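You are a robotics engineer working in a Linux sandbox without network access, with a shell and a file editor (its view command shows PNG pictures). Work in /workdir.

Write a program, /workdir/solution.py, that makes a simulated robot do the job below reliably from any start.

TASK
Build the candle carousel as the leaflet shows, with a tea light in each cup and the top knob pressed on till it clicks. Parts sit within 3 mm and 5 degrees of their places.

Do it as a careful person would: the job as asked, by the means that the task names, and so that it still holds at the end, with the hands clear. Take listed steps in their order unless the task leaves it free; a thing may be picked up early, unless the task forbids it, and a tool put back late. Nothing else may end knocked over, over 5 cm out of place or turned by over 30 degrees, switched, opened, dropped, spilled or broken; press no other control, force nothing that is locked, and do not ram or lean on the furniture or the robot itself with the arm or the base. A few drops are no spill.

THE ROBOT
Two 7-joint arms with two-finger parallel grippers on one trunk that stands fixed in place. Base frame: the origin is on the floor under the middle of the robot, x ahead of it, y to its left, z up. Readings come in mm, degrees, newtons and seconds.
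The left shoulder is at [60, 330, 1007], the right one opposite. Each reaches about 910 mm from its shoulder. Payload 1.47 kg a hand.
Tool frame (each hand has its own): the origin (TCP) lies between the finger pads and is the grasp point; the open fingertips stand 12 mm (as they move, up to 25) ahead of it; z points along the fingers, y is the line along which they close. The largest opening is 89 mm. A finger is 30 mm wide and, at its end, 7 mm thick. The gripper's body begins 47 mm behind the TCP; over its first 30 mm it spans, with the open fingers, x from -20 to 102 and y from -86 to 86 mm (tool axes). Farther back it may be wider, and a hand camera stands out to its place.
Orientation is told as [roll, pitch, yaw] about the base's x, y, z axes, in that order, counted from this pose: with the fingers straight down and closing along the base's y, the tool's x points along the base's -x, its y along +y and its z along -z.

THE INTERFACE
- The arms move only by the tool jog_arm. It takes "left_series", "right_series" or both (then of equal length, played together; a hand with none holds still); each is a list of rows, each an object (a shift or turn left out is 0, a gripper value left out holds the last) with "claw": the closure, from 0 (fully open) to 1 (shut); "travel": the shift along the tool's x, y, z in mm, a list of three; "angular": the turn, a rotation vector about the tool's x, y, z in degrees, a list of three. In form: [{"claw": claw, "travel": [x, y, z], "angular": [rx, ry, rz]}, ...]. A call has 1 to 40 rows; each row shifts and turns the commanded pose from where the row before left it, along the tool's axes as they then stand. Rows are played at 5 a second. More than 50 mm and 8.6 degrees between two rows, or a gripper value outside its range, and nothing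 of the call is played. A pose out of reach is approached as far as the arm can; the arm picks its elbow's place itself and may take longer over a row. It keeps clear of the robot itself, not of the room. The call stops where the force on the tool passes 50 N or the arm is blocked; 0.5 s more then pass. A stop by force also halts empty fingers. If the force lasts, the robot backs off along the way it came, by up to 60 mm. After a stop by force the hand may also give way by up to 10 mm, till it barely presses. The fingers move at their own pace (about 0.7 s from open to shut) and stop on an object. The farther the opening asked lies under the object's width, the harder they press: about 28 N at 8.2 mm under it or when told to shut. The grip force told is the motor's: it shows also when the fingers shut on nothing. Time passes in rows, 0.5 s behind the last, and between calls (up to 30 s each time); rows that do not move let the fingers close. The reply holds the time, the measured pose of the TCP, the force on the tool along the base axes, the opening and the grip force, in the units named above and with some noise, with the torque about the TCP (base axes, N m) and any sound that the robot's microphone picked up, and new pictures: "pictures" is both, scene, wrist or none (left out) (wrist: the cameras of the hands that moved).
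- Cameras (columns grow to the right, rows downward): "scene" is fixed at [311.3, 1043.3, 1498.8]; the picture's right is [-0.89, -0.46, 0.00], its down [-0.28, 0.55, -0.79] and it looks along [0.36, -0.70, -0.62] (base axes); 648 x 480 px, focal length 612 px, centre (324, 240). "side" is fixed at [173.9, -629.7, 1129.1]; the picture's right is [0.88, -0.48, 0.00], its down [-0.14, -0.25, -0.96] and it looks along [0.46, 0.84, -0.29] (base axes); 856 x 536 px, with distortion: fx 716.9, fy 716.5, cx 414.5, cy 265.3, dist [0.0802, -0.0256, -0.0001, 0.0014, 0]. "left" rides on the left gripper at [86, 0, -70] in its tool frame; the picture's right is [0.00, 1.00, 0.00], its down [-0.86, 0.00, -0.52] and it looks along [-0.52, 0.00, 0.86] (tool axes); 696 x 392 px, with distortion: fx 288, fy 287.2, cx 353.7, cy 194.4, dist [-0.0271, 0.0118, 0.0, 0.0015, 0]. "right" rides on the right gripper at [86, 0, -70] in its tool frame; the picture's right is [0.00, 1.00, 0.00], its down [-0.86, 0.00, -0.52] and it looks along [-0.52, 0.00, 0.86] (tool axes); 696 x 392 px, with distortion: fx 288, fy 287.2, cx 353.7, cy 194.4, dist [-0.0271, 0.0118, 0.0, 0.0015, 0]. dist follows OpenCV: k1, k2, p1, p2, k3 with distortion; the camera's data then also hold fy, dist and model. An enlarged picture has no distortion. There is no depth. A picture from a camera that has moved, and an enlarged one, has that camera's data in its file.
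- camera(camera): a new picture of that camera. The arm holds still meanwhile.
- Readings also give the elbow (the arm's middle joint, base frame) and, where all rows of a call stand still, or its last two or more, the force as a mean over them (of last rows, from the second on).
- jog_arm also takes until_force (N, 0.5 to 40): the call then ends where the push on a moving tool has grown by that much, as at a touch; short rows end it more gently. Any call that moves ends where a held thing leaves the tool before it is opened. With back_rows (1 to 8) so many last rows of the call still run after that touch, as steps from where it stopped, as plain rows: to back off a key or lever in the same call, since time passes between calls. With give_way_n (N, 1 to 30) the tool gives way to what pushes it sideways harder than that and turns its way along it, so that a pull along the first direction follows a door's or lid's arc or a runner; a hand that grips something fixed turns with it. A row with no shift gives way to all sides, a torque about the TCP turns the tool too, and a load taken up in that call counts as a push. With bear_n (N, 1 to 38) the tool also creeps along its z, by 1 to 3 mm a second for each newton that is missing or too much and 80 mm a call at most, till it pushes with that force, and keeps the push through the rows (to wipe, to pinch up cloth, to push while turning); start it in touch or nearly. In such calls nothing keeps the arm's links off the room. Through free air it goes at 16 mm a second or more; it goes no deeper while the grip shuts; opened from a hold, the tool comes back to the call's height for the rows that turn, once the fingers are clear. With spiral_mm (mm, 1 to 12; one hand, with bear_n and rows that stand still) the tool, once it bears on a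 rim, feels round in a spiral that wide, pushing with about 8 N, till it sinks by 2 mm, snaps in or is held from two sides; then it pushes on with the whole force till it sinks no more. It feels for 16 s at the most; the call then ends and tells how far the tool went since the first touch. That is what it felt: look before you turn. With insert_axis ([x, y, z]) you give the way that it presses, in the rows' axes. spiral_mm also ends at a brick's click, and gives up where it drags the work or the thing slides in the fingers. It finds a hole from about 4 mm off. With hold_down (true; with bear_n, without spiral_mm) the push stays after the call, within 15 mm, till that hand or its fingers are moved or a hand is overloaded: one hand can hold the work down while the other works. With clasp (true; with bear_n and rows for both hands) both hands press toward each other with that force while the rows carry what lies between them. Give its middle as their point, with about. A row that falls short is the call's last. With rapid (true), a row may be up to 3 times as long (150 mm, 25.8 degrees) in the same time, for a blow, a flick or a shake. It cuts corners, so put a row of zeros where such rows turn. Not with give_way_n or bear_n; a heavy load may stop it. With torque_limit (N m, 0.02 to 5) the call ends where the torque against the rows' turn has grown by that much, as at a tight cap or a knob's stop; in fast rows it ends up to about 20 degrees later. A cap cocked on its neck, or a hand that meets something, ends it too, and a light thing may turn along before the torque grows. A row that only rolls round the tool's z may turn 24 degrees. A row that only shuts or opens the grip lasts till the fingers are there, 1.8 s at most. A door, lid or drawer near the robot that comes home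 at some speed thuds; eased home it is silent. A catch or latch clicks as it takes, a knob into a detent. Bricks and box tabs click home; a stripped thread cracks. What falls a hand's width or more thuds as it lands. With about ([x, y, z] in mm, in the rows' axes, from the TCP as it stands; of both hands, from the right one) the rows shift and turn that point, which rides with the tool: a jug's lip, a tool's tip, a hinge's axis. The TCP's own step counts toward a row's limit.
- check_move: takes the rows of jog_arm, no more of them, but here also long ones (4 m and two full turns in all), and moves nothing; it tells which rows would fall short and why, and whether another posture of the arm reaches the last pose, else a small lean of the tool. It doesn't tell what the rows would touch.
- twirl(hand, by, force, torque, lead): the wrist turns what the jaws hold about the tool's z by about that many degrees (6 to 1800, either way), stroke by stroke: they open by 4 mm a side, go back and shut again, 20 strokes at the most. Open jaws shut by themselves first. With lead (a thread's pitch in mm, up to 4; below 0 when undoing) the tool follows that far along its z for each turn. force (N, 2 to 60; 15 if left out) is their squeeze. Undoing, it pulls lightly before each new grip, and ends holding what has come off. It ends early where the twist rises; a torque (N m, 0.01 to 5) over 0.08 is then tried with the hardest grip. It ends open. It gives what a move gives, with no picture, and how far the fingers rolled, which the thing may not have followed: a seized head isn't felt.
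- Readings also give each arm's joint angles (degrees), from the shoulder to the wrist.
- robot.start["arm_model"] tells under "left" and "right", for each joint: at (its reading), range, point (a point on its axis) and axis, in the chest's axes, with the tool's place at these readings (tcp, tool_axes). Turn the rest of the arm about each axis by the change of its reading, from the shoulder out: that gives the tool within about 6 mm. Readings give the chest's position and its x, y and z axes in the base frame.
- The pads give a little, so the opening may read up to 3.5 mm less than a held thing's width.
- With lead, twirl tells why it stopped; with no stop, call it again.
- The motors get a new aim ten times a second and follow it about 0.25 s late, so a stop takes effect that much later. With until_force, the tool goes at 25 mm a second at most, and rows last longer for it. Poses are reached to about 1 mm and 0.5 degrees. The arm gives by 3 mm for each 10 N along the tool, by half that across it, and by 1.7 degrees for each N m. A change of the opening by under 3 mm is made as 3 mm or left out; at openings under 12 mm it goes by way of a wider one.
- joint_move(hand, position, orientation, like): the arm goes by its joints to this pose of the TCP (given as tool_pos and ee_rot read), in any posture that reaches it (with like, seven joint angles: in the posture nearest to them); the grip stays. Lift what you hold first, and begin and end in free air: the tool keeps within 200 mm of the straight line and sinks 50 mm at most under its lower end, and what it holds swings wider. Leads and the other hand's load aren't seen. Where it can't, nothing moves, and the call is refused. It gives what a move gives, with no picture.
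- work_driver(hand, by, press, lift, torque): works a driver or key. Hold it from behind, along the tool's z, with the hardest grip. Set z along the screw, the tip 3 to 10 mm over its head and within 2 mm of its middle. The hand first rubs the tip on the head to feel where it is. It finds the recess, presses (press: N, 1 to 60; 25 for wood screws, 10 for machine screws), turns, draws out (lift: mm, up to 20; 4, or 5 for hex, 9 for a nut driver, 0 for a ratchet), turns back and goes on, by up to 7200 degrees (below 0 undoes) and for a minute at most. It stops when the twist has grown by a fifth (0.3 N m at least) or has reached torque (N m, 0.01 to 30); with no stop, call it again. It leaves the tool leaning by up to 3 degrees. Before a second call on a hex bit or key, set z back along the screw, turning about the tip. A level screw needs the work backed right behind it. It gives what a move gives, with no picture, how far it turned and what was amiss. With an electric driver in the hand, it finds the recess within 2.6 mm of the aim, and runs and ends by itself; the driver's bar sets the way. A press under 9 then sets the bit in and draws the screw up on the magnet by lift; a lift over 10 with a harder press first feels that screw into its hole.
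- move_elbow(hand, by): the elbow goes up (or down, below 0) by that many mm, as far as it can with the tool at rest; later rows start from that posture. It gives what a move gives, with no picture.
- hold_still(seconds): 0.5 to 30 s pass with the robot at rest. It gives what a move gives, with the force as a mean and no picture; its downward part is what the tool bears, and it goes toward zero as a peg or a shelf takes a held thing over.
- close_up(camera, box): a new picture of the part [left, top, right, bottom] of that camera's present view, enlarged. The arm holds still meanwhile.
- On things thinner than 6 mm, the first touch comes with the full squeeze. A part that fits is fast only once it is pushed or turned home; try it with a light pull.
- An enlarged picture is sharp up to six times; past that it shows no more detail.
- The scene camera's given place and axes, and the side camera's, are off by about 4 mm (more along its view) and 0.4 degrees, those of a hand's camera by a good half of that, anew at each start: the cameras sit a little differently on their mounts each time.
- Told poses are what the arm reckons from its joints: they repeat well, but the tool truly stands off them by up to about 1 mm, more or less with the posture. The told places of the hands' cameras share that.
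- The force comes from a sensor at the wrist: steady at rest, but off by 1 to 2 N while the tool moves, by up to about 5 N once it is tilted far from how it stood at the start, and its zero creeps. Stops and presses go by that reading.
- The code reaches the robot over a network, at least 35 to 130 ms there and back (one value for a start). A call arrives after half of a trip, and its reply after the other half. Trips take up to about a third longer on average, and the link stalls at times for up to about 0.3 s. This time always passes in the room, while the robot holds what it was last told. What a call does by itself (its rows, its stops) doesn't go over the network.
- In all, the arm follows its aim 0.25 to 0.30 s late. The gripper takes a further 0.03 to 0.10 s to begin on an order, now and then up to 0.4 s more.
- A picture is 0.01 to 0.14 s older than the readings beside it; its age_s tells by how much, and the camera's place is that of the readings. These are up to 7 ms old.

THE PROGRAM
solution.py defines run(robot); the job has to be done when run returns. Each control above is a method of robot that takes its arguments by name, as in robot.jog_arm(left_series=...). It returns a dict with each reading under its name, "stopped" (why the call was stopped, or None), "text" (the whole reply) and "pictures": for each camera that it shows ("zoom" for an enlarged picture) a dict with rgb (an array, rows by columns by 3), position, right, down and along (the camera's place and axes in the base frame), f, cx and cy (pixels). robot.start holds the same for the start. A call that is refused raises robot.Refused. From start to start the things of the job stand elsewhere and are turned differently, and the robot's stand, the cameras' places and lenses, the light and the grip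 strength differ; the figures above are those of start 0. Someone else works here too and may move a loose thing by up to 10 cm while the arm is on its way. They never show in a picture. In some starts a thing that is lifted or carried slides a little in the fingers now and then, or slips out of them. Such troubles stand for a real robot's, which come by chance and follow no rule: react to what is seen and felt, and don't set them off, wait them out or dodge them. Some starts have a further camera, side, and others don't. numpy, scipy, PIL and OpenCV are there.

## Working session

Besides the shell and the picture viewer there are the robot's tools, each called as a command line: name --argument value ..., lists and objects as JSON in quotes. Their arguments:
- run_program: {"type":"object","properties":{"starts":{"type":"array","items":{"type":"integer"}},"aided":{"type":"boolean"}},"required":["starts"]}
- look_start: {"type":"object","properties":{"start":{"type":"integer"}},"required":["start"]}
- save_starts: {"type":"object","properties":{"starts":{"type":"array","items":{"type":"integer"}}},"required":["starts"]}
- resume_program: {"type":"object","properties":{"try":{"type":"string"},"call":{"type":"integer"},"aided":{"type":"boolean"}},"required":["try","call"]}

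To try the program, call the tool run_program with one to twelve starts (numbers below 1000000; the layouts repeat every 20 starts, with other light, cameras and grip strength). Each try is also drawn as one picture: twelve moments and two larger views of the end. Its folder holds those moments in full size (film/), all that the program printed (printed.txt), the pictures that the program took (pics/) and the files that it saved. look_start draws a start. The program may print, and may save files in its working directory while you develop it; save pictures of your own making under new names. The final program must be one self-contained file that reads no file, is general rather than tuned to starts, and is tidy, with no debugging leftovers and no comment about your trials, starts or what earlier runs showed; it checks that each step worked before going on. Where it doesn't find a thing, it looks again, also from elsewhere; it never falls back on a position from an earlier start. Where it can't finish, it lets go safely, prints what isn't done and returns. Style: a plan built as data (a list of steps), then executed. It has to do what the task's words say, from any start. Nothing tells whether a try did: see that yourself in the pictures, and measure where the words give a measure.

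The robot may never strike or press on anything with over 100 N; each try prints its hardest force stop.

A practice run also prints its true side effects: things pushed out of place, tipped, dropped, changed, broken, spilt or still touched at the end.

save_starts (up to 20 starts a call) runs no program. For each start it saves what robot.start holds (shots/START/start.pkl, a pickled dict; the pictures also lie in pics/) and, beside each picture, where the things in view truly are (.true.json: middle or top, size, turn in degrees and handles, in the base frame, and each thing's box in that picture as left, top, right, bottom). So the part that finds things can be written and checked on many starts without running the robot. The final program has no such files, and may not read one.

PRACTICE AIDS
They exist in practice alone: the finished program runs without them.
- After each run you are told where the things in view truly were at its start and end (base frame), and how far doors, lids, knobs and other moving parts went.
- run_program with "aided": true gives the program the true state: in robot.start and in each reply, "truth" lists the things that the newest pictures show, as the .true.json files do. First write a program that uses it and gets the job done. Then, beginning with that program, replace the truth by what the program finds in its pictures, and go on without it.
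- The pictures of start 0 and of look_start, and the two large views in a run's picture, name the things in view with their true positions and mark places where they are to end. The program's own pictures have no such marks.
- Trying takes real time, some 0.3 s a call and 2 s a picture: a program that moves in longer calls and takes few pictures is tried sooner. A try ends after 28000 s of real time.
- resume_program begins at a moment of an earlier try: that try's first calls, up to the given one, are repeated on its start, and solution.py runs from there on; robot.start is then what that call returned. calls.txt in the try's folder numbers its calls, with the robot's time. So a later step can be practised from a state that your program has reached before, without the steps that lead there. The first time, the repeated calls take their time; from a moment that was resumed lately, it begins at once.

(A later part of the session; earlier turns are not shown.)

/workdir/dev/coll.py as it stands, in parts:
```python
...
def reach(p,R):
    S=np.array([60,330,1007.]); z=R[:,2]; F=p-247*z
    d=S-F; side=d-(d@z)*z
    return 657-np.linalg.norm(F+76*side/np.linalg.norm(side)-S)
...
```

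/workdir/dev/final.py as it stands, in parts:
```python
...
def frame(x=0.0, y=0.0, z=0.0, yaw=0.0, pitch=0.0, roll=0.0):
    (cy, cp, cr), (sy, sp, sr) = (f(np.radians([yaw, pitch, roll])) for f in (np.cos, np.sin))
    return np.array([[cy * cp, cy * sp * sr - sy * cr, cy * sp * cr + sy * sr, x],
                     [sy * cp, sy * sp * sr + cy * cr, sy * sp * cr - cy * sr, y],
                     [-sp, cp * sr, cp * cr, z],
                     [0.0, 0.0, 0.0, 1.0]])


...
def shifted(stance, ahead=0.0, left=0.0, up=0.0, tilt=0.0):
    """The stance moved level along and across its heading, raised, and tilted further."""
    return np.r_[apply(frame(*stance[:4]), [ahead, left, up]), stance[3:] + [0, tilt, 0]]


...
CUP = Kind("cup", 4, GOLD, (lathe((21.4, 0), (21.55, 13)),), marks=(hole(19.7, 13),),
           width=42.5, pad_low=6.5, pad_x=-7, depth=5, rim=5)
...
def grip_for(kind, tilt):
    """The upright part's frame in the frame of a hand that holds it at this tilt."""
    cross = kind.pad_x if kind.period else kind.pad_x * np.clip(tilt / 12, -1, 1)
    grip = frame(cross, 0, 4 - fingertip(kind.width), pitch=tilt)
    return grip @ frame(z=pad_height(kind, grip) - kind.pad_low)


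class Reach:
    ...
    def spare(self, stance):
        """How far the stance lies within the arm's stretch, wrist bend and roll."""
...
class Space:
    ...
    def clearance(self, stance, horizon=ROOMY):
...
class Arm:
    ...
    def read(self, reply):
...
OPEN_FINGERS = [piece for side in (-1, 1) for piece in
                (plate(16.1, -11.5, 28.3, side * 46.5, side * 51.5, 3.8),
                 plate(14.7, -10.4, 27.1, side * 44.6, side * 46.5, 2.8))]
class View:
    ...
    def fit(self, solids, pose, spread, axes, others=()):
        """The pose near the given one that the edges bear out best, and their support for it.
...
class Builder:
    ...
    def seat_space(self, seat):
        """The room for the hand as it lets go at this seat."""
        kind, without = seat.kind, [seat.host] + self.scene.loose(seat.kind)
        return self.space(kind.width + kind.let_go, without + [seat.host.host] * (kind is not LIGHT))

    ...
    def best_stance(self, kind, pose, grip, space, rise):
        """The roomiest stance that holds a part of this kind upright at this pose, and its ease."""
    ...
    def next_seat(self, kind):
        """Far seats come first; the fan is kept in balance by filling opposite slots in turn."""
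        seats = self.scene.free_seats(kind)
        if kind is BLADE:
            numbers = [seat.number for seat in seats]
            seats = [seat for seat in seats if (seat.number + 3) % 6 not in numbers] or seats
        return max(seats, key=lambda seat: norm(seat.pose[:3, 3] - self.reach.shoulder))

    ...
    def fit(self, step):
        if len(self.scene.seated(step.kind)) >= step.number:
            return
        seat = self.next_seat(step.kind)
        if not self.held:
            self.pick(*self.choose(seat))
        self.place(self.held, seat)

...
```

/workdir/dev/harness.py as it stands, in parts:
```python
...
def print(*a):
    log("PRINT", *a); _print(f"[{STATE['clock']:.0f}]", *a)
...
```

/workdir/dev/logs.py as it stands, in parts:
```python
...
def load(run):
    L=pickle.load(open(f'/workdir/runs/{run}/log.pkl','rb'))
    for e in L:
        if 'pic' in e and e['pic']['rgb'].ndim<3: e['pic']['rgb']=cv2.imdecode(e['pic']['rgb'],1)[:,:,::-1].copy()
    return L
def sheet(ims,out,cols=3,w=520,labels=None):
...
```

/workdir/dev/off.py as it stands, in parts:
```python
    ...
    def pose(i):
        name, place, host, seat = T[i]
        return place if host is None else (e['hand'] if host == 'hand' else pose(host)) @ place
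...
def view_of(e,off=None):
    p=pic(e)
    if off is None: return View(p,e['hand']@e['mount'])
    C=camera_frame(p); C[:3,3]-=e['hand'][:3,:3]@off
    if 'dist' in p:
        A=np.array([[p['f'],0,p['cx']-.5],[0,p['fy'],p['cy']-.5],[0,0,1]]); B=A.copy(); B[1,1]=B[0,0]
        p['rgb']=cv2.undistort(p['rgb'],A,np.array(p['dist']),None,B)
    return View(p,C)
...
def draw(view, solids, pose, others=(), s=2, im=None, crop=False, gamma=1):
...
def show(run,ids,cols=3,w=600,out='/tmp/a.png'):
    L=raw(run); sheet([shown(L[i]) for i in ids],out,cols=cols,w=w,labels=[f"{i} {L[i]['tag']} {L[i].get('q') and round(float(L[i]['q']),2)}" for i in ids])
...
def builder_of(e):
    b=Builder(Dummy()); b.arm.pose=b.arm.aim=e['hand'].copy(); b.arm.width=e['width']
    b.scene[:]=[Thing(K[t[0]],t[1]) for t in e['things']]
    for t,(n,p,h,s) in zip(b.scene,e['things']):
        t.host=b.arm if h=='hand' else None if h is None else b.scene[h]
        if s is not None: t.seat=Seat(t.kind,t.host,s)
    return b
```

View /tmp/a.png

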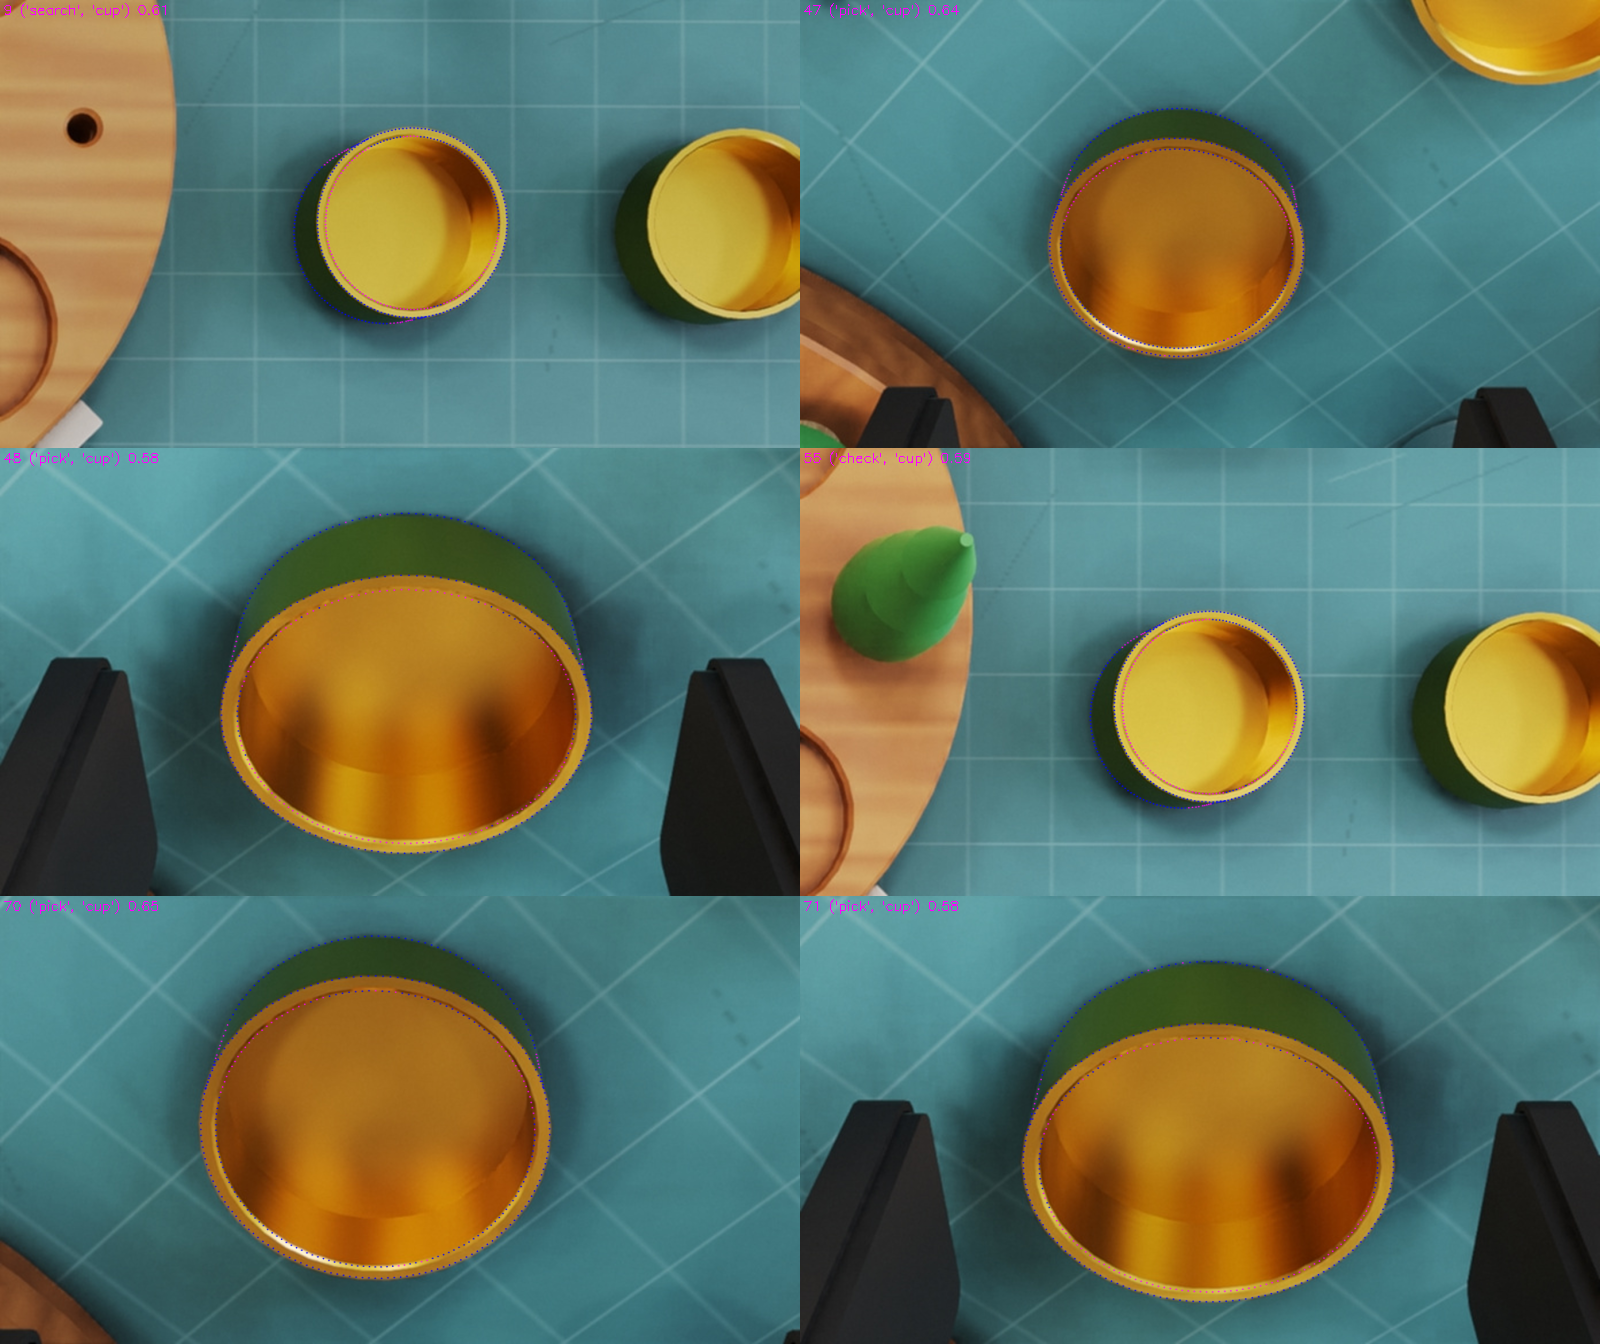

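```bash
cd /workdir/dev && cat > t16.py <<'E'
from off import *
import glob
ims=[];labs=[]
for f in sorted(glob.glob('/workdir/runs/018_*')):
    r=f.split('/')[-1]; L=raw(r); e=L[0]; v=view_of(e)
    t=open(f+'/out.txt').read().split('\n')
    print(r,t[0][14:],'|',[l for l in t if 'find_base' in l][0][40:80])
    if r[-2:] in('34','27','35','33'):
        ims.append(draw(v,OPEN_FINGERS,e['hand'])); labs.append(r)
sheet(ims,'/tmp/a.png',cols=2,w=900,labels=labs)
E
python t16.py
```

```text
018_start22 unt shift [ 5.4 -2.   6.9] told [85.6 -0.4 70.1] | 0.75 at [723.4 248.5 743.7] lean 0.1 d [
018_start26 unt shift [-0.5  0.9  0.8] told [85.5 -0.5 70.6] | 0.76 at [724.2 251.1 744. ] lean 0.1 d [
018_start27 unt shift [ 0.5 -0.7 -1.2] told [85.3  0.1 70.5] | 0.78 at [723.7 250.4 744.6] lean 0.1 d [
018_start28 unt shift [ 1.7 -0.7  0.9] told [85.  -0.1 70.9] | 0.76 at [724.2 250.3 744.5] lean 0.1 d [
018_start29 unt shift [-2.3 -2.8  1.2] told [85.4  0.4 70.7] | 0.77 at [724.3 248.7 744.8] lean 0.1 d [
018_start30 unt shift [ 0.7 -0.1  0.9] told [85.7 -1.  70.3] | 0.75 at [724.1 250.5 743.2] lean 0.2 d [
018_start31 unt shift [ 2.7 -0.8  0. ] told [85.4  0.7 70.5] | 0.75 at [724.4 250.6 744.1] lean 0.1 d [
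018_start32 unt shift [-0.8  0.7 -0.2] told [85.7 -0.6 70.5] | 0.74 at [725.4 250.  744.8] lean 0.1 d [
018_start33 unt shift [ 0.9 -2.5 -0.9] told [85.4 -0.4 70.6] | 0.74 at [724.1 250.7 743.7] lean 0.2 d [
018_start34 unt shift [-3.7  0.  -1.5] told [86.2 -0.3 70.8] | 0.78 at [719.  249.5 749.9] lean 0.1 d [
018_start35 unt shift [ 0.6 -0.9  2.3] told [85.3  0.  70.7] | 0.75 at [721.3 252.6 740.1] lean 0.1 d [
018_start36 unt shift [-1.4 -0.1 -5.1] told [86.4 -0.5 70.9] | 0.76 at [725.3 247.8 746.1] lean 0.1 d [
```

View /tmp/a.png

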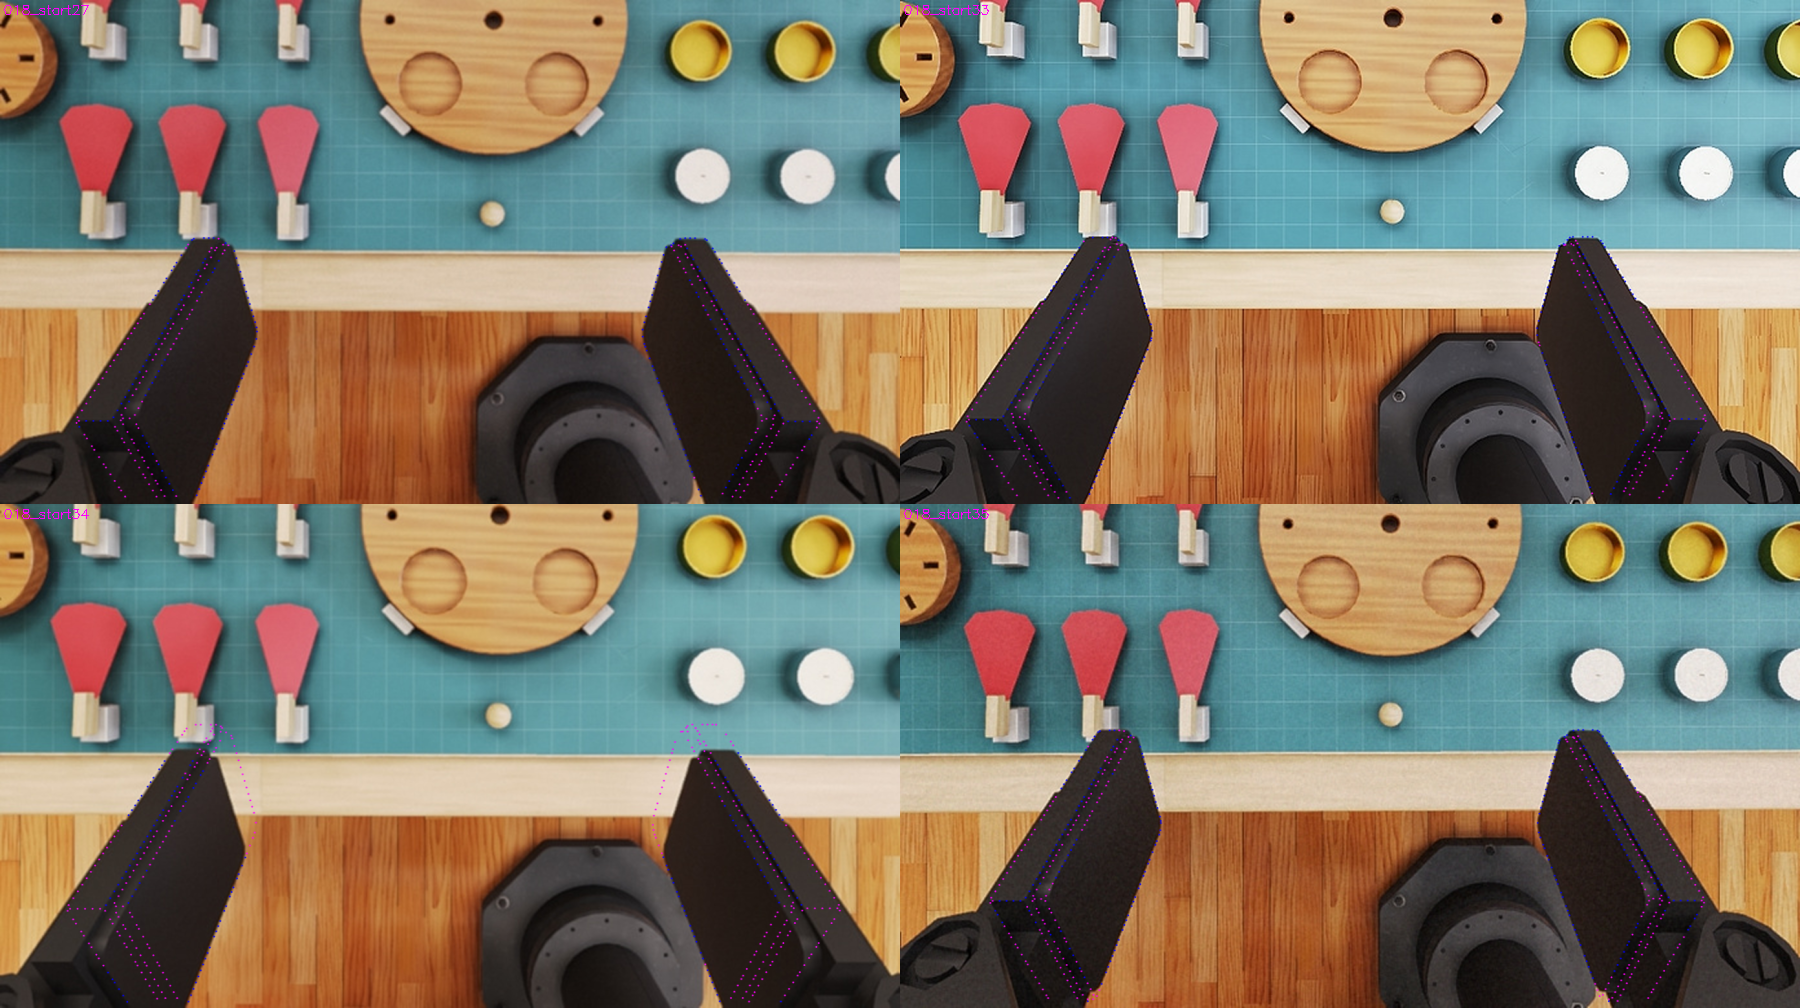

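```bash
cd /workdir/dev && cat logs.py; ls ../shots; python - <<'E'
import json,glob
for s in (0,14,15,2):
    t=json.load(open(f'/workdir/shots/{s}/pics/000_scene.true.json'))
    t=t if isinstance(t,list) else t.get('things',t)
    print(s,[(x['name'],x.get('centre') or x.get('top')) for x in t][:6])
E
```

```text
import pickle, cv2, numpy as np
def load(run):
    L=pickle.load(open(f'/workdir/runs/{run}/log.pkl','rb'))
    for e in L:
        if 'pic' in e and e['pic']['rgb'].ndim<3: e['pic']['rgb']=cv2.imdecode(e['pic']['rgb'],1)[:,:,::-1].copy()
    return L
def sheet(ims,out,cols=3,w=520,labels=None):
    ims=[cv2.resize(i,(w,int(i.shape[0]*w/i.shape[1])),interpolation=cv2.INTER_AREA) for i in ims]
    H=max(i.shape[0] for i in ims); rows=(len(ims)+cols-1)//cols
    M=np.zeros((H*rows,w*cols,3),np.uint8)
    for k,i in enumerate(ims):
        i=i.copy()
        if labels: cv2.putText(i,str(labels[k]),(3,14),0,.45,(255,0,255),1)
        M[H*(k//cols):H*(k//cols)+i.shape[0],w*(k%cols):w*(k%cols+1)]=i
    cv2.imwrite(out,M[:,:,::-1])
RUNS=['011_start0','012_start1','012_start2']+[f'013_start{i}' for i in range(3,8)]+[f'014_start{i}' for i in range(8,20)]
_C={}
def raw(run):
    if run not in _C: _C[run]=pickle.load(open(f'/workdir/runs/{run}/log.pkl','rb'))
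    return _C[run]
def pic(e):
    p=dict(e['pic'])
    if p['rgb'].ndim<3: p['rgb']=cv2.imdecode(p['rgb'],1)[:,:,::-1].copy()
    return p
def find(run,*tag):
    return [e for e in raw(run) if e['tag'][:len(tag)]==tag]
0
1
10
11
12
13
14
15
16
17
18
19
2
3
4
5
6
7
8
9
0 [('carousel post', [795.0, 95.0, 823.0]), ('wooden tree', [795.0, 17.0, 760.0]), ('wooden tree', [795.0, -47.0, 760.0]), ('candle cup', [705.0, 100.0, 732.0]), ('tea light', [615.0, 100.0, 734.0]), ('candle cup', [705.0, 25.0, 732.0])]
14 [('carousel post', [795.0, 95.0, 823.0]), ('wooden tree', [795.0, 17.0, 760.0]), ('wooden tree', [795.0, -47.0, 760.0]), ('candle cup', [705.0, 100.0, 732.0]), ('tea light', [615.0, 100.0, 734.0]), ('candle cup', [705.0, 25.0, 732.0])]
15 [('carousel post', [795.0, 95.0, 823.0]), ('wooden tree', [795.0, 17.0, 760.0]), ('wooden tree', [795.0, -47.0, 760.0]), ('candle cup', [705.0, 100.0, 732.0]), ('tea light', [615.0, 100.0, 734.0]), ('candle cup', [705.0, 25.0, 732.0])]
2 [('carousel post', [795.0, 95.0, 823.0]), ('wooden tree', [795.0, 17.0, 760.0]), ('wooden tree', [795.0, -47.0, 760.0]), ('candle cup', [705.0, 100.0, 732.0]), ('tea light', [615.0, 100.0, 734.0]), ('candle cup', [705.0, 25.0, 732.0])]
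```

```bash
cd /workdir/dev && cat > t17.py <<'E'
from off import *
import glob
for f in sorted(glob.glob('/workdir/runs/01[678]_*')):
    r=f.split('/')[-1]; L=raw(r); e=L[0]
    if e['tag']!=('fingers',): continue
    v=view_of(e); H=e['hand']; res=[]
    for s in itertools.product((-8,0,8),(0,),(-8,0,8)):
        p,q=v.fit(OPEN_FINGERS,H@frame(*s),np.array([3,3,3,0,0,0]),H)
        res.append((q,(inverse(H)@p)[:3,3]))
    res.sort(key=lambda x:-x[0])
    out=[res[0]]
    for q,p in res:
        if all(norm(p-o[1])>1.5 for o in out): out.append((q,p))
    p6,q6=v.fit(OPEN_FINGERS,H@frame(*res[0][1]),np.array([2,2,2,.5,.5,.5]),H)
    d=inverse(H)@p6
    print(r,e['width'],' | '.join(f'{q:.2f} {p}' for q,p in out[:3]),'  6dof',round(q6,2),d[:3,3],Rotation.from_matrix(d[:3,:3]).as_rotvec(degrees=True))
E
python t17.py
```

```text
Traceback (most recent call last):
  File "/workdir/dev/t17.py", line 4, in <module>
    r=f.split('/')[-1]; L=raw(r); e=L[0]
                          ~~~^^^
  File "/workdir/dev/logs.py", line 19, in raw
    if run not in _C: _C[run]=pickle.load(open(f'/workdir/runs/{run}/log.pkl','rb'))
                                          ~~~~^^^^^^^^^^^^^^^^^^^^^^^^^^^^^^^^^^^^^
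FileNotFoundError: [Errno 2] No such file or directory: '/workdir/runs/016_start20/log.pkl'
```

```bash
cd /workdir/dev && sed -i "s/01\[678\]_\*/01[78]_*/" t17.py && python t17.py
```

```text
017_start20 88.9 0.42 [0.01 0.01 0.08] | 0.24 [ 0.03  0.01 -7.47] | 0.14 [-2.07 -1.43 -6.29]   6dof 0.45 [ 0.   -0.01  0.03] [-0.2  -0.05 -0.02]
017_start21 88.8 0.40 [-0.02 -0.01 -0.04] | 0.21 [ 4.91 -2.22  4.64] | 0.19 [-3.88 -2.6  -4.86]   6dof 0.4 [-0.02  0.   -0.  ] [ 0.06 -0.02  0.03]
017_start22 88.8 0.38 [-0.03 -0.   -0.06] | 0.28 [-0.01  0.03  2.13] | 0.18 [-4.02 -2.36 -4.94]   6dof 0.42 [-0.02 -0.04 -0.06] [-0.16  0.01 -0.15]
017_start23 88.7 0.43 [ 0.   -0.    0.01] | 0.22 [4.08 2.79 5.2 ] | 0.20 [-3.61 -2.52 -4.1 ]   6dof 0.44 [-0.06 -0.03  0.02] [-0.07  0.27 -0.06]
017_start24 88.8 0.39 [-0.02 -0.01 -0.02] | 0.24 [-0.02 -0.   -6.21] | 0.20 [ 5.1  -2.24  4.38]   6dof 0.41 [-0.01 -0.06  0.01] [-0.14  0.01 -0.11]
017_start25 88.9 0.41 [ 0.02 -0.    0.03] | 0.20 [-3.84 -2.48 -4.91]   6dof 0.41 [ 0.    0.   -0.01] [ 0.08 -0.07 -0.  ]
018_start22 88.8 0.38 [-0.03  0.   -0.06] | 0.26 [-0.02  0.04  5.37] | 0.18 [-4.01 -2.32 -4.8 ]   6dof 0.41 [-0.03 -0.04 -0.07] [-0.16  0.02 -0.14]
018_start26 88.7 0.41 [-0.01 -0.    0.02] | 0.18 [-3.74 -2.55 -4.66]   6dof 0.42 [-0.03 -0.01  0.02] [ 0.16  0.05 -0.03]
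018_start27 88.8 0.43 [-0.01 -0.    0.02] | 0.30 [-0.03 -0.01  3.09] | 0.20 [-3.78 -2.45 -4.3 ]   6dof 0.43 [-0.05 -0.01  0.04] [ 0.07  0.2  -0.04]
018_start28 88.8 0.42 [-0.02 -0.   -0.  ] | 0.20 [-3.83 -2.48 -4.75]   6dof 0.43 [-0.05  0.    0.05] [ 0.11  0.1  -0.01]
018_start29 89.0 0.42 [ 0.02  0.   -0.  ] | 0.19 [-3.68 -2.38 -4.55]   6dof 0.42 [-0.02 -0.03  0.01] [-0.01  0.01 -0.1 ]
018_start30 88.9 0.43 [-0.   -0.   -0.01] | 0.19 [-3.81 -2.5  -4.73]   6dof 0.44 [ 0.01 -0.02 -0.01] [ 0.17 -0.08 -0.08]
018_start31 88.8 0.44 [-0.01 -0.   -0.  ] | 0.22 [-3.84 -2.48 -4.55]   6dof 0.45 [-0.    0.03 -0.01] [ 0.1  -0.01  0.09]
018_start32 88.8 0.43 [-0.   -0.01  0.03] | 0.24 [ 0.02 -0.   -8.05] | 0.21 [4.13 2.71 4.66]   6dof 0.43 [ 0.02 -0.01 -0.01] [-0.01 -0.08 -0.02]
018_start33 88.8 0.41 [0.   0.01 0.04] | 0.21 [4.71 2.1  4.37] | 0.17 [-6.12 -3.78 -6.96]   6dof 0.44 [-0.05 -0.05  0.04] [ 0.03  0.08 -0.27]
018_start34 88.8 0.45 [ 0.02 -0.02  6.89] | 0.35 [ 0.   -0.02  5.22] | 0.20 [ 0.    0.02 -5.75]   6dof 0.47 [-0.04 -0.06  6.98] [ 0.02  0.28 -0.14]
018_start35 88.8 0.38 [ 0.01  0.   -0.02] | 0.18 [4.18 2.61 4.78] | 0.12 [-7.45  0.07 -8.5 ]   6dof 0.39 [-0.   -0.03 -0.  ] [ 0.04  0.03 -0.12]
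018_start36 88.8 0.37 [ 0.02 -0.    0.79] | 0.31 [-0.    0.02  4.76] | 0.24 [ 0.02 -0.01 -6.39]   6dof 0.46 [ 0.   -0.12  0.37] [-0.36 -0.02 -0.14]
```

```bash
cd /workdir/dev && cat > t18.py <<'E'
from off import *
b=builder_of(raw('018_start27')[56]); part=b.held; seat=b.next_seat(CUP); print(seat.pose[:3,3])
sp=b.seat_space(seat)
e,st=b.best_stance(CUP,seat.pose,part.place,sp,CUP.depth+20); print(e,st)
space=b.space(b.arm.width,load=part)
for up in (25,40,60,80,100,130,160,200):
    s=shifted(st,up=up); print(up,[round(space.clearance(shifted(s,ahead=a)),1) for a in (0,-10,-20,-40,-60)],round(b.reach.spare(s),1))
for tilt in CUP.tilts:
    g=grip_for(CUP,tilt); e,st=b.best_stance(CUP,seat.pose,g,sp,CUP.depth+20); print(tilt,round(e,1),st,[round(space.clearance(shifted(st,up=u)),1) for u in (25,60,100,140)])
E
python t18.py; grep -h "INSERT cup" ../runs/018_*/out.txt | cut -c14-90 | sort -k4,5 | awk '{print}' | head -50
```

```text
[770.25 294.31 738.75]
9.241750605183764 [770.47 292.7  770.21 -82.69   8.67  -0.09]
25 [np.float64(12.5), np.float64(8.2), np.float64(2.8), np.float64(-0.5), np.float64(4.5)] 18.0
40 [np.float64(11.6), np.float64(11.7), np.float64(6.8), np.float64(4.2), np.float64(7.8)] 17.1
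60 [np.float64(11.2), np.float64(14.0), np.float64(13.1), np.float64(13.8), np.float64(14.0)] 15.3
80 [np.float64(9.3), np.float64(14.0), np.float64(14.0), np.float64(14.0), np.float64(14.0)] 13.0
100 [np.float64(14.0), np.float64(14.0), np.float64(14.0), np.float64(14.0), np.float64(14.0)] 10.0
130 [np.float64(14.0), np.float64(14.0), np.float64(14.0), np.float64(14.0), np.float64(14.0)] 4.3
160 [np.float64(14.0), np.float64(14.0), np.float64(14.0), np.float64(14.0), np.float64(14.0)] -2.7
200 [np.float64(14.0), np.float64(14.0), np.float64(14.0), np.float64(14.0), np.float64(14.0)] -13.9
0 7.2 [770.25 294.31 768.81   9.12   0.     0.  ] [np.float64(8.1), np.float64(9.4), np.float64(14.0), np.float64(14.0)]
4 6.9 [770.37 293.36 769.6  -82.88   4.     0.  ] [np.float64(7.9), np.float64(6.2), np.float64(13.6), np.float64(14.0)]
8 9.3 [770.48 292.43 770.29 -82.88   8.     0.  ] [np.float64(11.7), np.float64(10.3), np.float64(14.0), np.float64(14.0)]
12 8.6 [770.97 291.63 770.87 -74.88  12.     0.  ] [np.float64(10.1), np.float64(9.1), np.float64(8.2), np.float64(14.0)]
16 8.4 [770.6  293.02 771.36 -74.88  16.     0.  ] [np.float64(12.8), np.float64(13.3), np.float64(10.7), np.float64(14.0)]
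20 7.2 [770.23 294.42 771.73 -78.88  20.     0.  ] [np.float64(14.0), np.float64(14.0), np.float64(14.0), np.float64(14.0)]
24 5.4 [769.84 295.82 772.   -74.88  24.     0.  ] [np.float64(14.0), np.float64(14.0), np.float64(14.0), np.float64(14.0)]
28 3.7 [769.27 297.15 772.15 -70.88  28.     0.  ] [np.float64(14.0), np.float64(14.0), np.float64(14.0), np.float64(14.0)]
   INSERT cup [772.  206.5 772.1  69.7  16.2   0.4] pad 6.3
   INSERT cup [706.3  24.5 758.  -25.4   9.   -0. ] pad 6.2
   INSERT cup [704.5  26.4 753.9 -25.4   8.9   0.3] pad 5.8
   INSERT cup [680.  294.1 771.7  16.4  20.6   0.5] pad 5.7
   INSERT cup [680.  294.3 771.6  16.4  20.4   0.6] pad 6.3
   INSERT cup [682.9 204.  770.6  -3.6   8.3   0.2] pad 6.5
   INSERT cup [681.4 204.3 770.5  -3.6   8.4   0.1] pad 6.4
   INSERT cup [682.8 204.4 770.1  -3.4   8.3  -0.2] pad 7.2
   INSERT cup [684.6 204.4 771.8  -3.4  11.9   0.6] pad 6.4
   INSERT cup [683.2 204.8 770.5  -3.5   8.5   0.2] pad 6.1
   INSERT cup [681.4 204.9 770.5  -3.5   8.7   0.2] pad 6.0
   INSERT cup [683.2 205.1 769.5  -3.6   8.8   0.1] pad 5.5
   INSERT cup [771.1 205.3 770.7  73.4  16.2  -0.1] pad 5.5
   INSERT cup [682.7 205.4 770.5  -3.3   8.2   0.1] pad 6.5
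   INSERT cup [681.7 205.5 769.8  -3.6   8.4   0.3] pad 5.7
   INSERT cup [770.3 205.9 770.   74.   16.2  -0.1] pad 6.1
   INSERT cup [770.8 206.2 770.3  74.1  12.5  -0. ] pad 5.9
   INSERT cup [771.3 206.4 770.5  74.2  16.2  -0.1] pad 5.8
   INSERT cup [767.5 206.5 765.7  -9.9   1.2   0.2] pad 6.3
   INSERT cup [770.5 206.6 770.4  73.9  12.6   0.1] pad 6.0
   INSERT cup [770.3 206.6 771.3  73.8  15.2  -0.1] pad 6.6
   INSERT cup [770.8 206.7 770.9  73.8  12.4   0.1] pad 6.4
   INSERT cup [771.1 207.1 771.8  70.1  16.3   0.1] pad 6.5
   INSERT cup [770.5 207.3 769.5  73.9  12.4   0.1] pad 5.1
   INSERT cup [770.8 293.4 768.5   8.8   0.8   0.5] pad 5.7
   INSERT cup [771.6 294.2 768.9   8.7   0.5   0.8] pad 5.5
   INSERT cup [770.4 294.5 768.5   9.4   0.9   0.3] pad 6.2
   INSERT cup [770.2 294.7 766.9  13.    0.7   0.1] pad 6.2
   INSERT cup [769.6 294.7 768.7   8.9   0.4   0.1] pad 6.3
   INSERT cup [770.9 294.8 769.4   9.3   0.5   0.4] pad 6.5
   INSERT cup [770.6 294.9 768.9   9.4   0.8   0.2] pad 6.2
   INSERT cup [680.6 294.9 772.4  16.8  20.3   0.1] pad 6.5
   INSERT cup [682.3 294.9 773.1  16.4  20.    0.6] pad 6.7
   INSERT cup [770.8 295.  768.4   9.3   0.4   0.4] pad 6.2
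   INSERT cup [769.7 295.  768.7   9.2   0.6   0.1] pad 6.2
   INSERT cup [680.5 295.  771.4  16.6  20.6   0.2] pad 5.8
   INSERT cup [680.2 295.  771.9  16.7  20.6  -0.1] pad 7.5
   INSERT cup [680.9 295.2 772.2  16.8  20.2   0.3] pad 6.4
   INSERT cup [680.7 295.3 772.5   4.4  20.1   0. ] pad 6.5
   INSERT cup [680.7 295.9 772.8  16.9  20.2  -0.3] pad 7.2
```

```bash
cd /workdir/dev && python summ.py 018 | grep -v PRINT | cut -c1-1200; grep -n "check tea light" ../runs/018_start22/out.txt | cut -c1-200 | head -12;  grep -n "PRINT" ../runs/018_start22/out.txt | cut -c1-150
```

```text
018_start36 [ 466.0 #331]       STOPPED stopped in row 3 (left hand): the held thing left the tool; the commanded pose is now the measured one
post 12 jams 0 second 0 gap [0.4 0.6 1. ] []
tree 25 jams 1 second 6 gap [-0.2  0.5  4.6] [[5.2, 0.8], [8.9, 4.6], [5.5, 0.7], [5.9, 0.8], [10.6, 10.4, 'J'], [6.2, 1.2]]
cup 40 jams 0 second 15 gap [-0.5  0.6  2.1] [[3.8, 1.6], [3.2, 1.9], [3.0, 2.1], [2.0, 1.8], [2.0, 1.9], [1.6, 1.4], [2.3, 0.1], [1.7, 1.7], [2.8, 1.8], [3.2, 1.6], [1.5, 1.5], [1.8, 0.2], [4.0, 0.6], [3.2, 2.0]]
tea light 36 jams 0 second 3 gap [0.4 1.9 2.9] [[9.9, 2.4], [9.2, 2.4], [10.3, 1.7]]
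hub 9 jams 0 second 0 gap [-1.2 -0.7 -0.1] []
blade 54 jams 0 second 0 gap [-1.6 -0.1  1.3] []
knob 9 jams 0 second 0 gap [3.7 5.3 7.7] []
placed post 30 med [-0.2  0.2  0.5  0.3  0. ] max [0.8 1.2 1.1 0.5 0. ] norm max 1.7
placed tree 24 med [0.1 0.1 0.5 0.2 0. ] max [0.3 0.4 0.9 0.4 0. ] norm max 0.9
placed cup 110 med [ 0.5 -0.1  0.5  0.1  0. ] max [1.5 2.  1.4 1.2 0. ] norm max 2.7
placed tea light 36 med [0.6 0.  0.6 0.1 0. ] max [0.8 0.7 0.8 0.9 0. ] norm max 1.1
placed hub 135 med [  0.1  -0.1  -0.8   0.6 -58.9] max [ 1.   1.3  1.8  1.8 61.7] norm max 2.2
placed blade 54 med [ 0.5 -0.1  0.   1.9 -0.2] max [1.  0.8 1.  3.6 1.7] norm max 1.3
placed knob 9 med [-0.3  0.2  2.7  0.8  0. ] max [1.8 0.9 3.  1.5 0. ] norm max 3.0
approach blade held 0.53/0.55; approach cup held 0.50/0.51; approach hub held 0.59/0.60; approach knob held 0.53/0.54; approach post held 0.62/0.63; approach tea light held 0.65/0.67; approach tree held 0.54/0.55; check base 0.71/0.73; check blade 0.42/0.50; check cup 0.08/0.59; check hub 0.62/0.63; check knob 0.54/0.56; check post 0.61/0.61; check tea light 0.59/0.61; check tree 0.48/0.56; find_base base 0.74/0.74; pick blade 0.59/0.63; pick blade held 0.60/0.61; pick cup 0.04/0.58; pick cup held 0.49/0.56; pick hub 0.73/0.74; pick hub held 0.66/0.67; pick knob 0.63/0.64; pick knob held 0.59/0.59; pick post 0.57/0.60; pick post held 0.58/0.60; pick tea light 0.64/0.66; pick tea light held 0.58/0.60; pick tree 0.51/0.52; pick tree held 0.57/0.58; place base 0.64/0.69; place blade 0.55/0.58; place cup 0.52/0.55; place hub 0.44/0.55; place knob 0.45/0.59; place post 0.65/0.65; place tea light 0.67/0.73; place tree 0.55/0.58
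322:[ 835.2 #562]     see#166 check tea light q=None at [679.8 294.8 741. ] lean 0.2 d [0. 0. 0. 0. 0. 0.] seat-off [ 0.  0. -0.] lean 0.0 yaw 0.0
323:[ 835.2 #563]     see#167 check tea light q=0.86 at [679.7 203.5 742. ] lean 0.3 d [ 0.6 -0.3  0.6 -0.2 -0.1 -0. ] seat-off [ 0.6 -0.3  0.6] lean 0.2 yaw 0.0
324:[ 835.2 #564]     see#168 check tea light q=None at [769.4 204.8 741.4] lean 0.2 d [0. 0. 0. 0. 0. 0.] seat-off [-0.  0.  0.] lean 0.0 yaw -0.0
325:[ 835.2 #565]     see#169 check tea light q=0.71 at [770.6 296.5 742.8] lean 11.5 d [  0.5   1.5   1.7   2.8 -11.3   0.3] seat-off [0.5 1.5 1.7] lean 11.7 yaw -0.0
344:[ 846.1 #586]     see#187 check tea light q=None at [679.9 294.9 741. ] lean 0.2 d [0. 0. 0. 0. 0. 0.] seat-off [ 0.  0. -0.] lean 0.0 yaw -0.0
345:[ 846.1 #587]     see#188 check tea light q=0.86 at [679.7 203.5 742.1] lean 0.3 d [ 0.5 -0.4  0.5 -0.5  0.  -0. ] seat-off [ 0.5 -0.4  0.5] lean 0.5 yaw 0.0
346:[ 846.1 #588]     see#189 check tea light q=None at [769.3 204.7 741.5] lean 0.2 d [0. 0. 0. 0. 0. 0.] seat-off [-0.  0.  0.] lean 0.0 yaw -0.0
347:[ 846.1 #589]     see#190 check tea light q=0.67 at [770.5 296.5 743.2] lean 11.6 d [-0.1 -0.   0.4  0.  -0.1  0. ]
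366:[ 868.4 #610]     see#208 check tea light q=None at [679.7 294.9 741. ] lean 0.2 d [0. 0. 0. 0. 0. 0.] seat-off [-0.  0. -0.] lean 0.0 yaw -0.0
367:[ 868.4 #611]     see#209 check tea light q=0.85 at [679.5 203.6 742.1] lean 0.2 d [ 0.5 -0.4  0.5 -0.7  0.2  0. ] seat-off [ 0.5 -0.4  0.5] lean 0.7 yaw 0.0
368:[ 868.4 #612]     see#210 check tea light q=None at [769.1 204.7 741.7] lean 0.2 d [0. 0. 0. 0. 0. 0.] seat-off [0. 0. 0.] lean 0.0 yaw -0.0
369:[ 868.4 #613]     see#211 check tea light q=0.67 at [770.2 296.5 743.5] lean 11.6 d [-0.3  0.   0.3  0.  -0.  -0. ]
334:[ 835.2 #573] PRINT inspect: a tea light is not in its seat
356:[ 846.1 #597] PRINT fit tea light 4: no tea light is found that the hand has room to take
378:[ 868.4 #621] PRINT fit tea light 4: no tea light is found that the hand has room to take
400:[ 889.8 #645] PRINT fit tea light 4: no tea light is found that the hand has room to take
422:[ 911.5 #669] PRINT fit tea light 4: no tea light is found that the hand has room to take
444:[ 933.6 #693] PRINT fit tea light 4: no tea light is found that the hand has room to take
466:[ 952.7 #717] PRINT fit tea light 4: no tea light is found that the hand has room to take
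467:[ 952.7 #717] PRINT Not done: fit tea light 4, fit hub 1, fit blade 1, fit blade 2, fit blade 3, fit blade 4, fit blade 5, fit blade 6, fit knob 1
```

```bash
cd /workdir/dev && python -c "
from off import *
show('018_start22',[160,166,167,168,169,170],cols=3,w=620)
"; grep -n -B8 -A12 "STOPPED" ../runs/018_start36/out.txt | cut -c1-180
```

```text
187-[ 445.1 #318]     see#96 place cup q=0.71 at [682.1 204.4 740.6] lean 0.4 d [ 0.5  0.2  0.5 -0.  -0.  -0. ] seat-off [ 1.  -0.5  0.5] lean 0.1 yaw 0.0
188-[ 445.1 #319]     see#97 place tea light q=0.85 at [682.8 204.  742.5] lean 0.5 d [ 0.6 -0.5  0.5 -0.1  0.  -0. ] seat-off [ 0.7 -0.4  0.5] lean 0.1 yaw 0.0
189-[ 445.1 #319] PICK tea light [ 614.3 -128.7  728.8] (4,)
190-[ 445.1 #319]     route to [ 615.  -129.3  808.2  -39.6    4.     0. ] [ 8.9 14. ] 0.2s
191-[ 457.3 #324]     see#98 pick tea light q=0.72 at [ 615.1 -125.7  727.8] lean 0.4 d [-1.3  2.8 -1.  -0.1  0.1 -0. ]
192-[ 460.1 #326]     lower 8 N met False z 762.4 gap 0.3 side [0.8 0. ] F [-0.4 -0.4  0.2] w 54.8
193-[ 461.3 #328]     see#99 pick tea light q=0.68 at [ 615.3 -125.2  727.9] lean 0.4 d [-0.1  0.5  0.1 -0.   0.1 -0. ]
194-[ 463.3 #329]     grip 28.6 -> 37.2 F 24.2
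195:[ 466.0 #331]       STOPPED stopped in row 3 (left hand): the held thing left the tool; the commanded pose is now the measured one
196-[ 466.0 #331] PRINT fit tea light 4: stopped in row 3 (left hand): the held thing left the tool; the commanded pose is now the measured one
197-[ 466.0 #331]     route to [ 599.8  280.1 1007.     0.    31.     0. ] [14.] 0.1s
198-[ 472.6 #336]     see#101 check base q=0.74 at [726.1 247.9 745.7] lean 0.4 d [-0.3 -1.7  0.8 -0.  -0.2 -0.2]
199-[ 472.6 #337]     see#102 check post q=0.61 at [726.6 247.4 746. ] lean 0.5 d [ 0.5 -0.5  0.2 -0.2 -0.1 -0. ] seat-off [ 0.5 -0.5  0.2] lean 0.2 yaw -0.0
200-[ 472.6 #338]     see#103 check tree q=0.6 at [727.2 321.9 745.4] lean 0.4 d [ 0.5 -0.   0.1 -0.1  0.1 -0. ] seat-off [ 0.5 -0.   0. ] lean 0.1 yaw -0.0
201-[ 472.6 #339]     see#104 check tree q=0.62 at [725.9 173.7 746.2] lean 0.5 d [ 0.4 -0.2  0.1 -0.1  0.1 -0. ] seat-off [ 0.4 -0.2  0.1] lean 0.1 yaw -0.0
202-[ 472.6 #340]     see#105 check cup q=None at [771.9 202.7 741.5] lean 0.5 d [0. 0. 0. 0. 0. 0.] seat-off [1.2 0.2 0.4] lean 0.1 yaw 0.0
203-[ 472.6 #341]     see#106 check cup q=0.85 at [772.2 292.1 741.4] lean 0.8 d [ 0.1 -0.2  0.1 -0.2 -0.1 -0. ] seat-off [ 0.7 -0.4  0.7] lean 0.4 yaw 0.0
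204-[ 472.6 #342]     see#107 check cup q=0.68 at [682.3 292.9 740.5] lean 0.7 d [ 0.7 -0.3  0.2 -0.3 -0.1 -0. ] seat-off [ 0.7 -0.3  0.2] lean 0.3 yaw -0.0
205-[ 472.6 #343]     see#108 check cup q=0.83 at [681.7 203.2 741.6] lean 0.8 d [ 0.   0.4  0.4  0.2 -0.4  0. ] seat-off [ 1.  -0.1  0.8] lean 0.5 yaw 0.0
206-[ 472.6 #344]     see#109 check tea light q=0.84 at [772.6 202.1 743.8] lean 1.1 d [ 0.7 -0.6  0.8 -0.2 -0.7  0. ] seat-off [ 0.7 -0.6  0.8] lean 0.7 yaw -0.0
207-[ 472.6 #345]     see#110 check tea light q=0.86 at [682.3 202.7 743.8] lean 0.9 d [ 0.6 -0.5  0.7 -0.6  0.3 -0. ] seat-off [ 0.6 -0.5  0.7] lean 0.7 yaw 0.0
```

View /tmp/a.png

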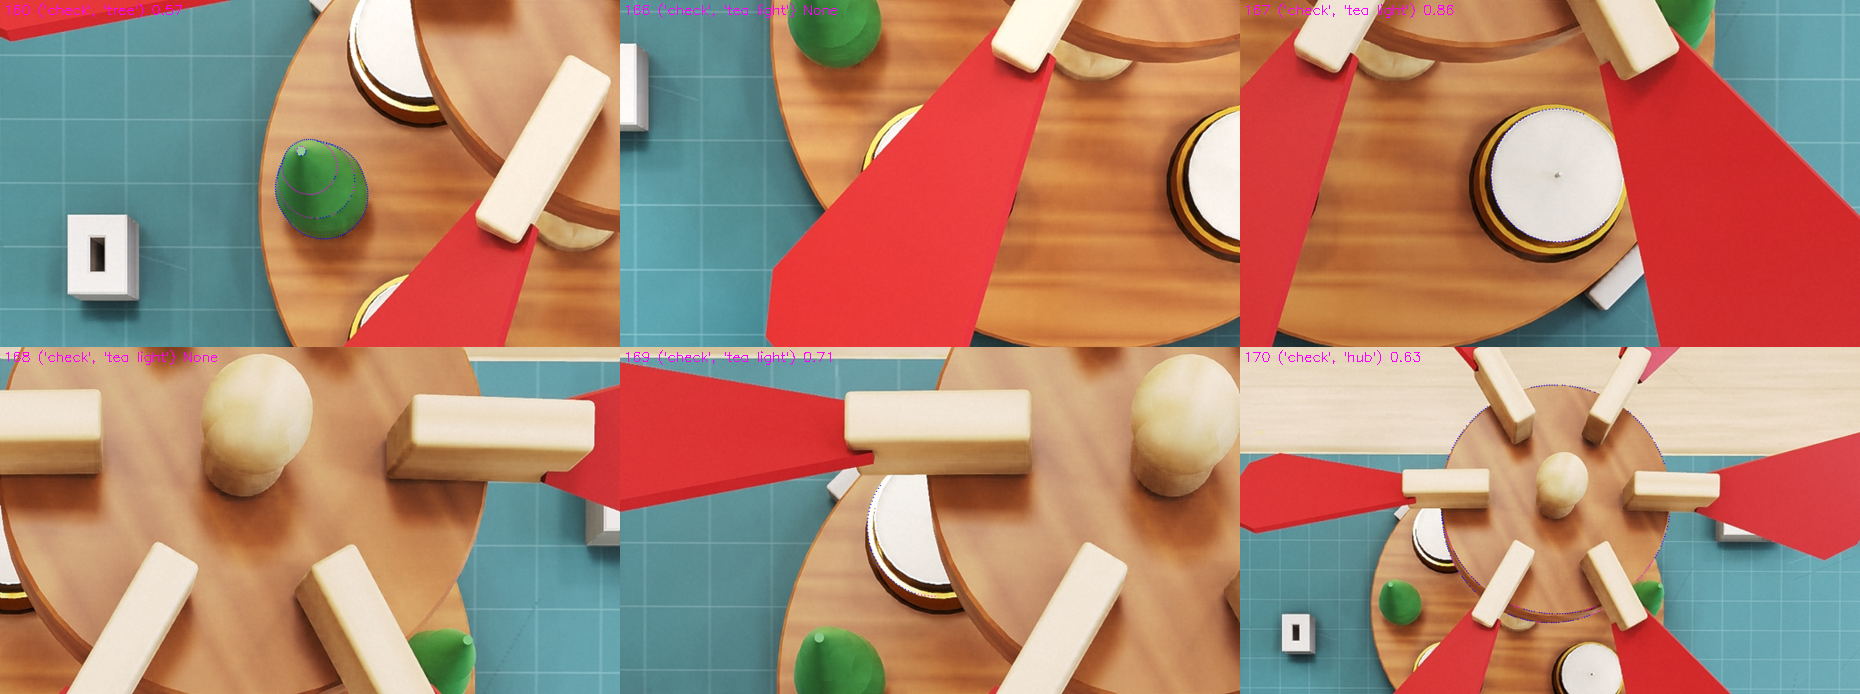

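```bash
cd /workdir/runs; grep -l "left the tool\|thud" */out.txt */printed.txt 2>/dev/null; grep -h -B4 -A1 "left the tool" 014_start8/out.txt | cut -c1-170 | head -40; grep -l "no longer where" */out.txt | wc -l;  grep -h -B2 "no longer where" 01[78]*/out.txt | grep -v route | cut -c1-150 | head
```

```text
014_start8/out.txt
017_start22/out.txt
018_start36/out.txt
010_start0/printed.txt
013_start8/printed.txt
018_start36/printed.txt
    gripped 36.7 [ 0.1 -0.4 -0.1] [29. 55.  9. 69. -9. 56.  4.]
    gripped tea light truth-mine [0. 0. 0.] yaw -90.0 -34.4 tilt 0
    place [680.5 205.3 774.2  16.5   0.1] 8.0
    route [14.  10.9] 0.4
SETBACK stopped in row 6 (left hand): the held thing left the tool; the commanded pose is now the measured one 352.6 [644.1  51.7 803.9  -4.9  -0.2] {} held tea light
    route [14.] 0.2
3
[ 191.9 #145]     see#54 pick cup q=0.02 at [702.2  24.  726. ] lean 0.1 d [0. 0. 0. 0. 0. 0.]
[ 191.9 #145] PRINT fit cup 2: the cup is no longer where it was
--
[ 151.1 #116]     see#46 pick cup q=0.05 at [704.   99.1 726.2] lean 0.1 d [0. 0. 0. 0. 0. 0.]
[ 151.1 #116] PRINT fit cup 1: the cup is no longer where it was
--
[ 193.3 #145]     see#53 pick cup q=0.04 at [704.5  25.4 726.3] lean 0.0 d [0. 0. 0. 0. 0. 0.]
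[ 193.3 #145] PRINT fit cup 2: the cup is no longer where it was
```

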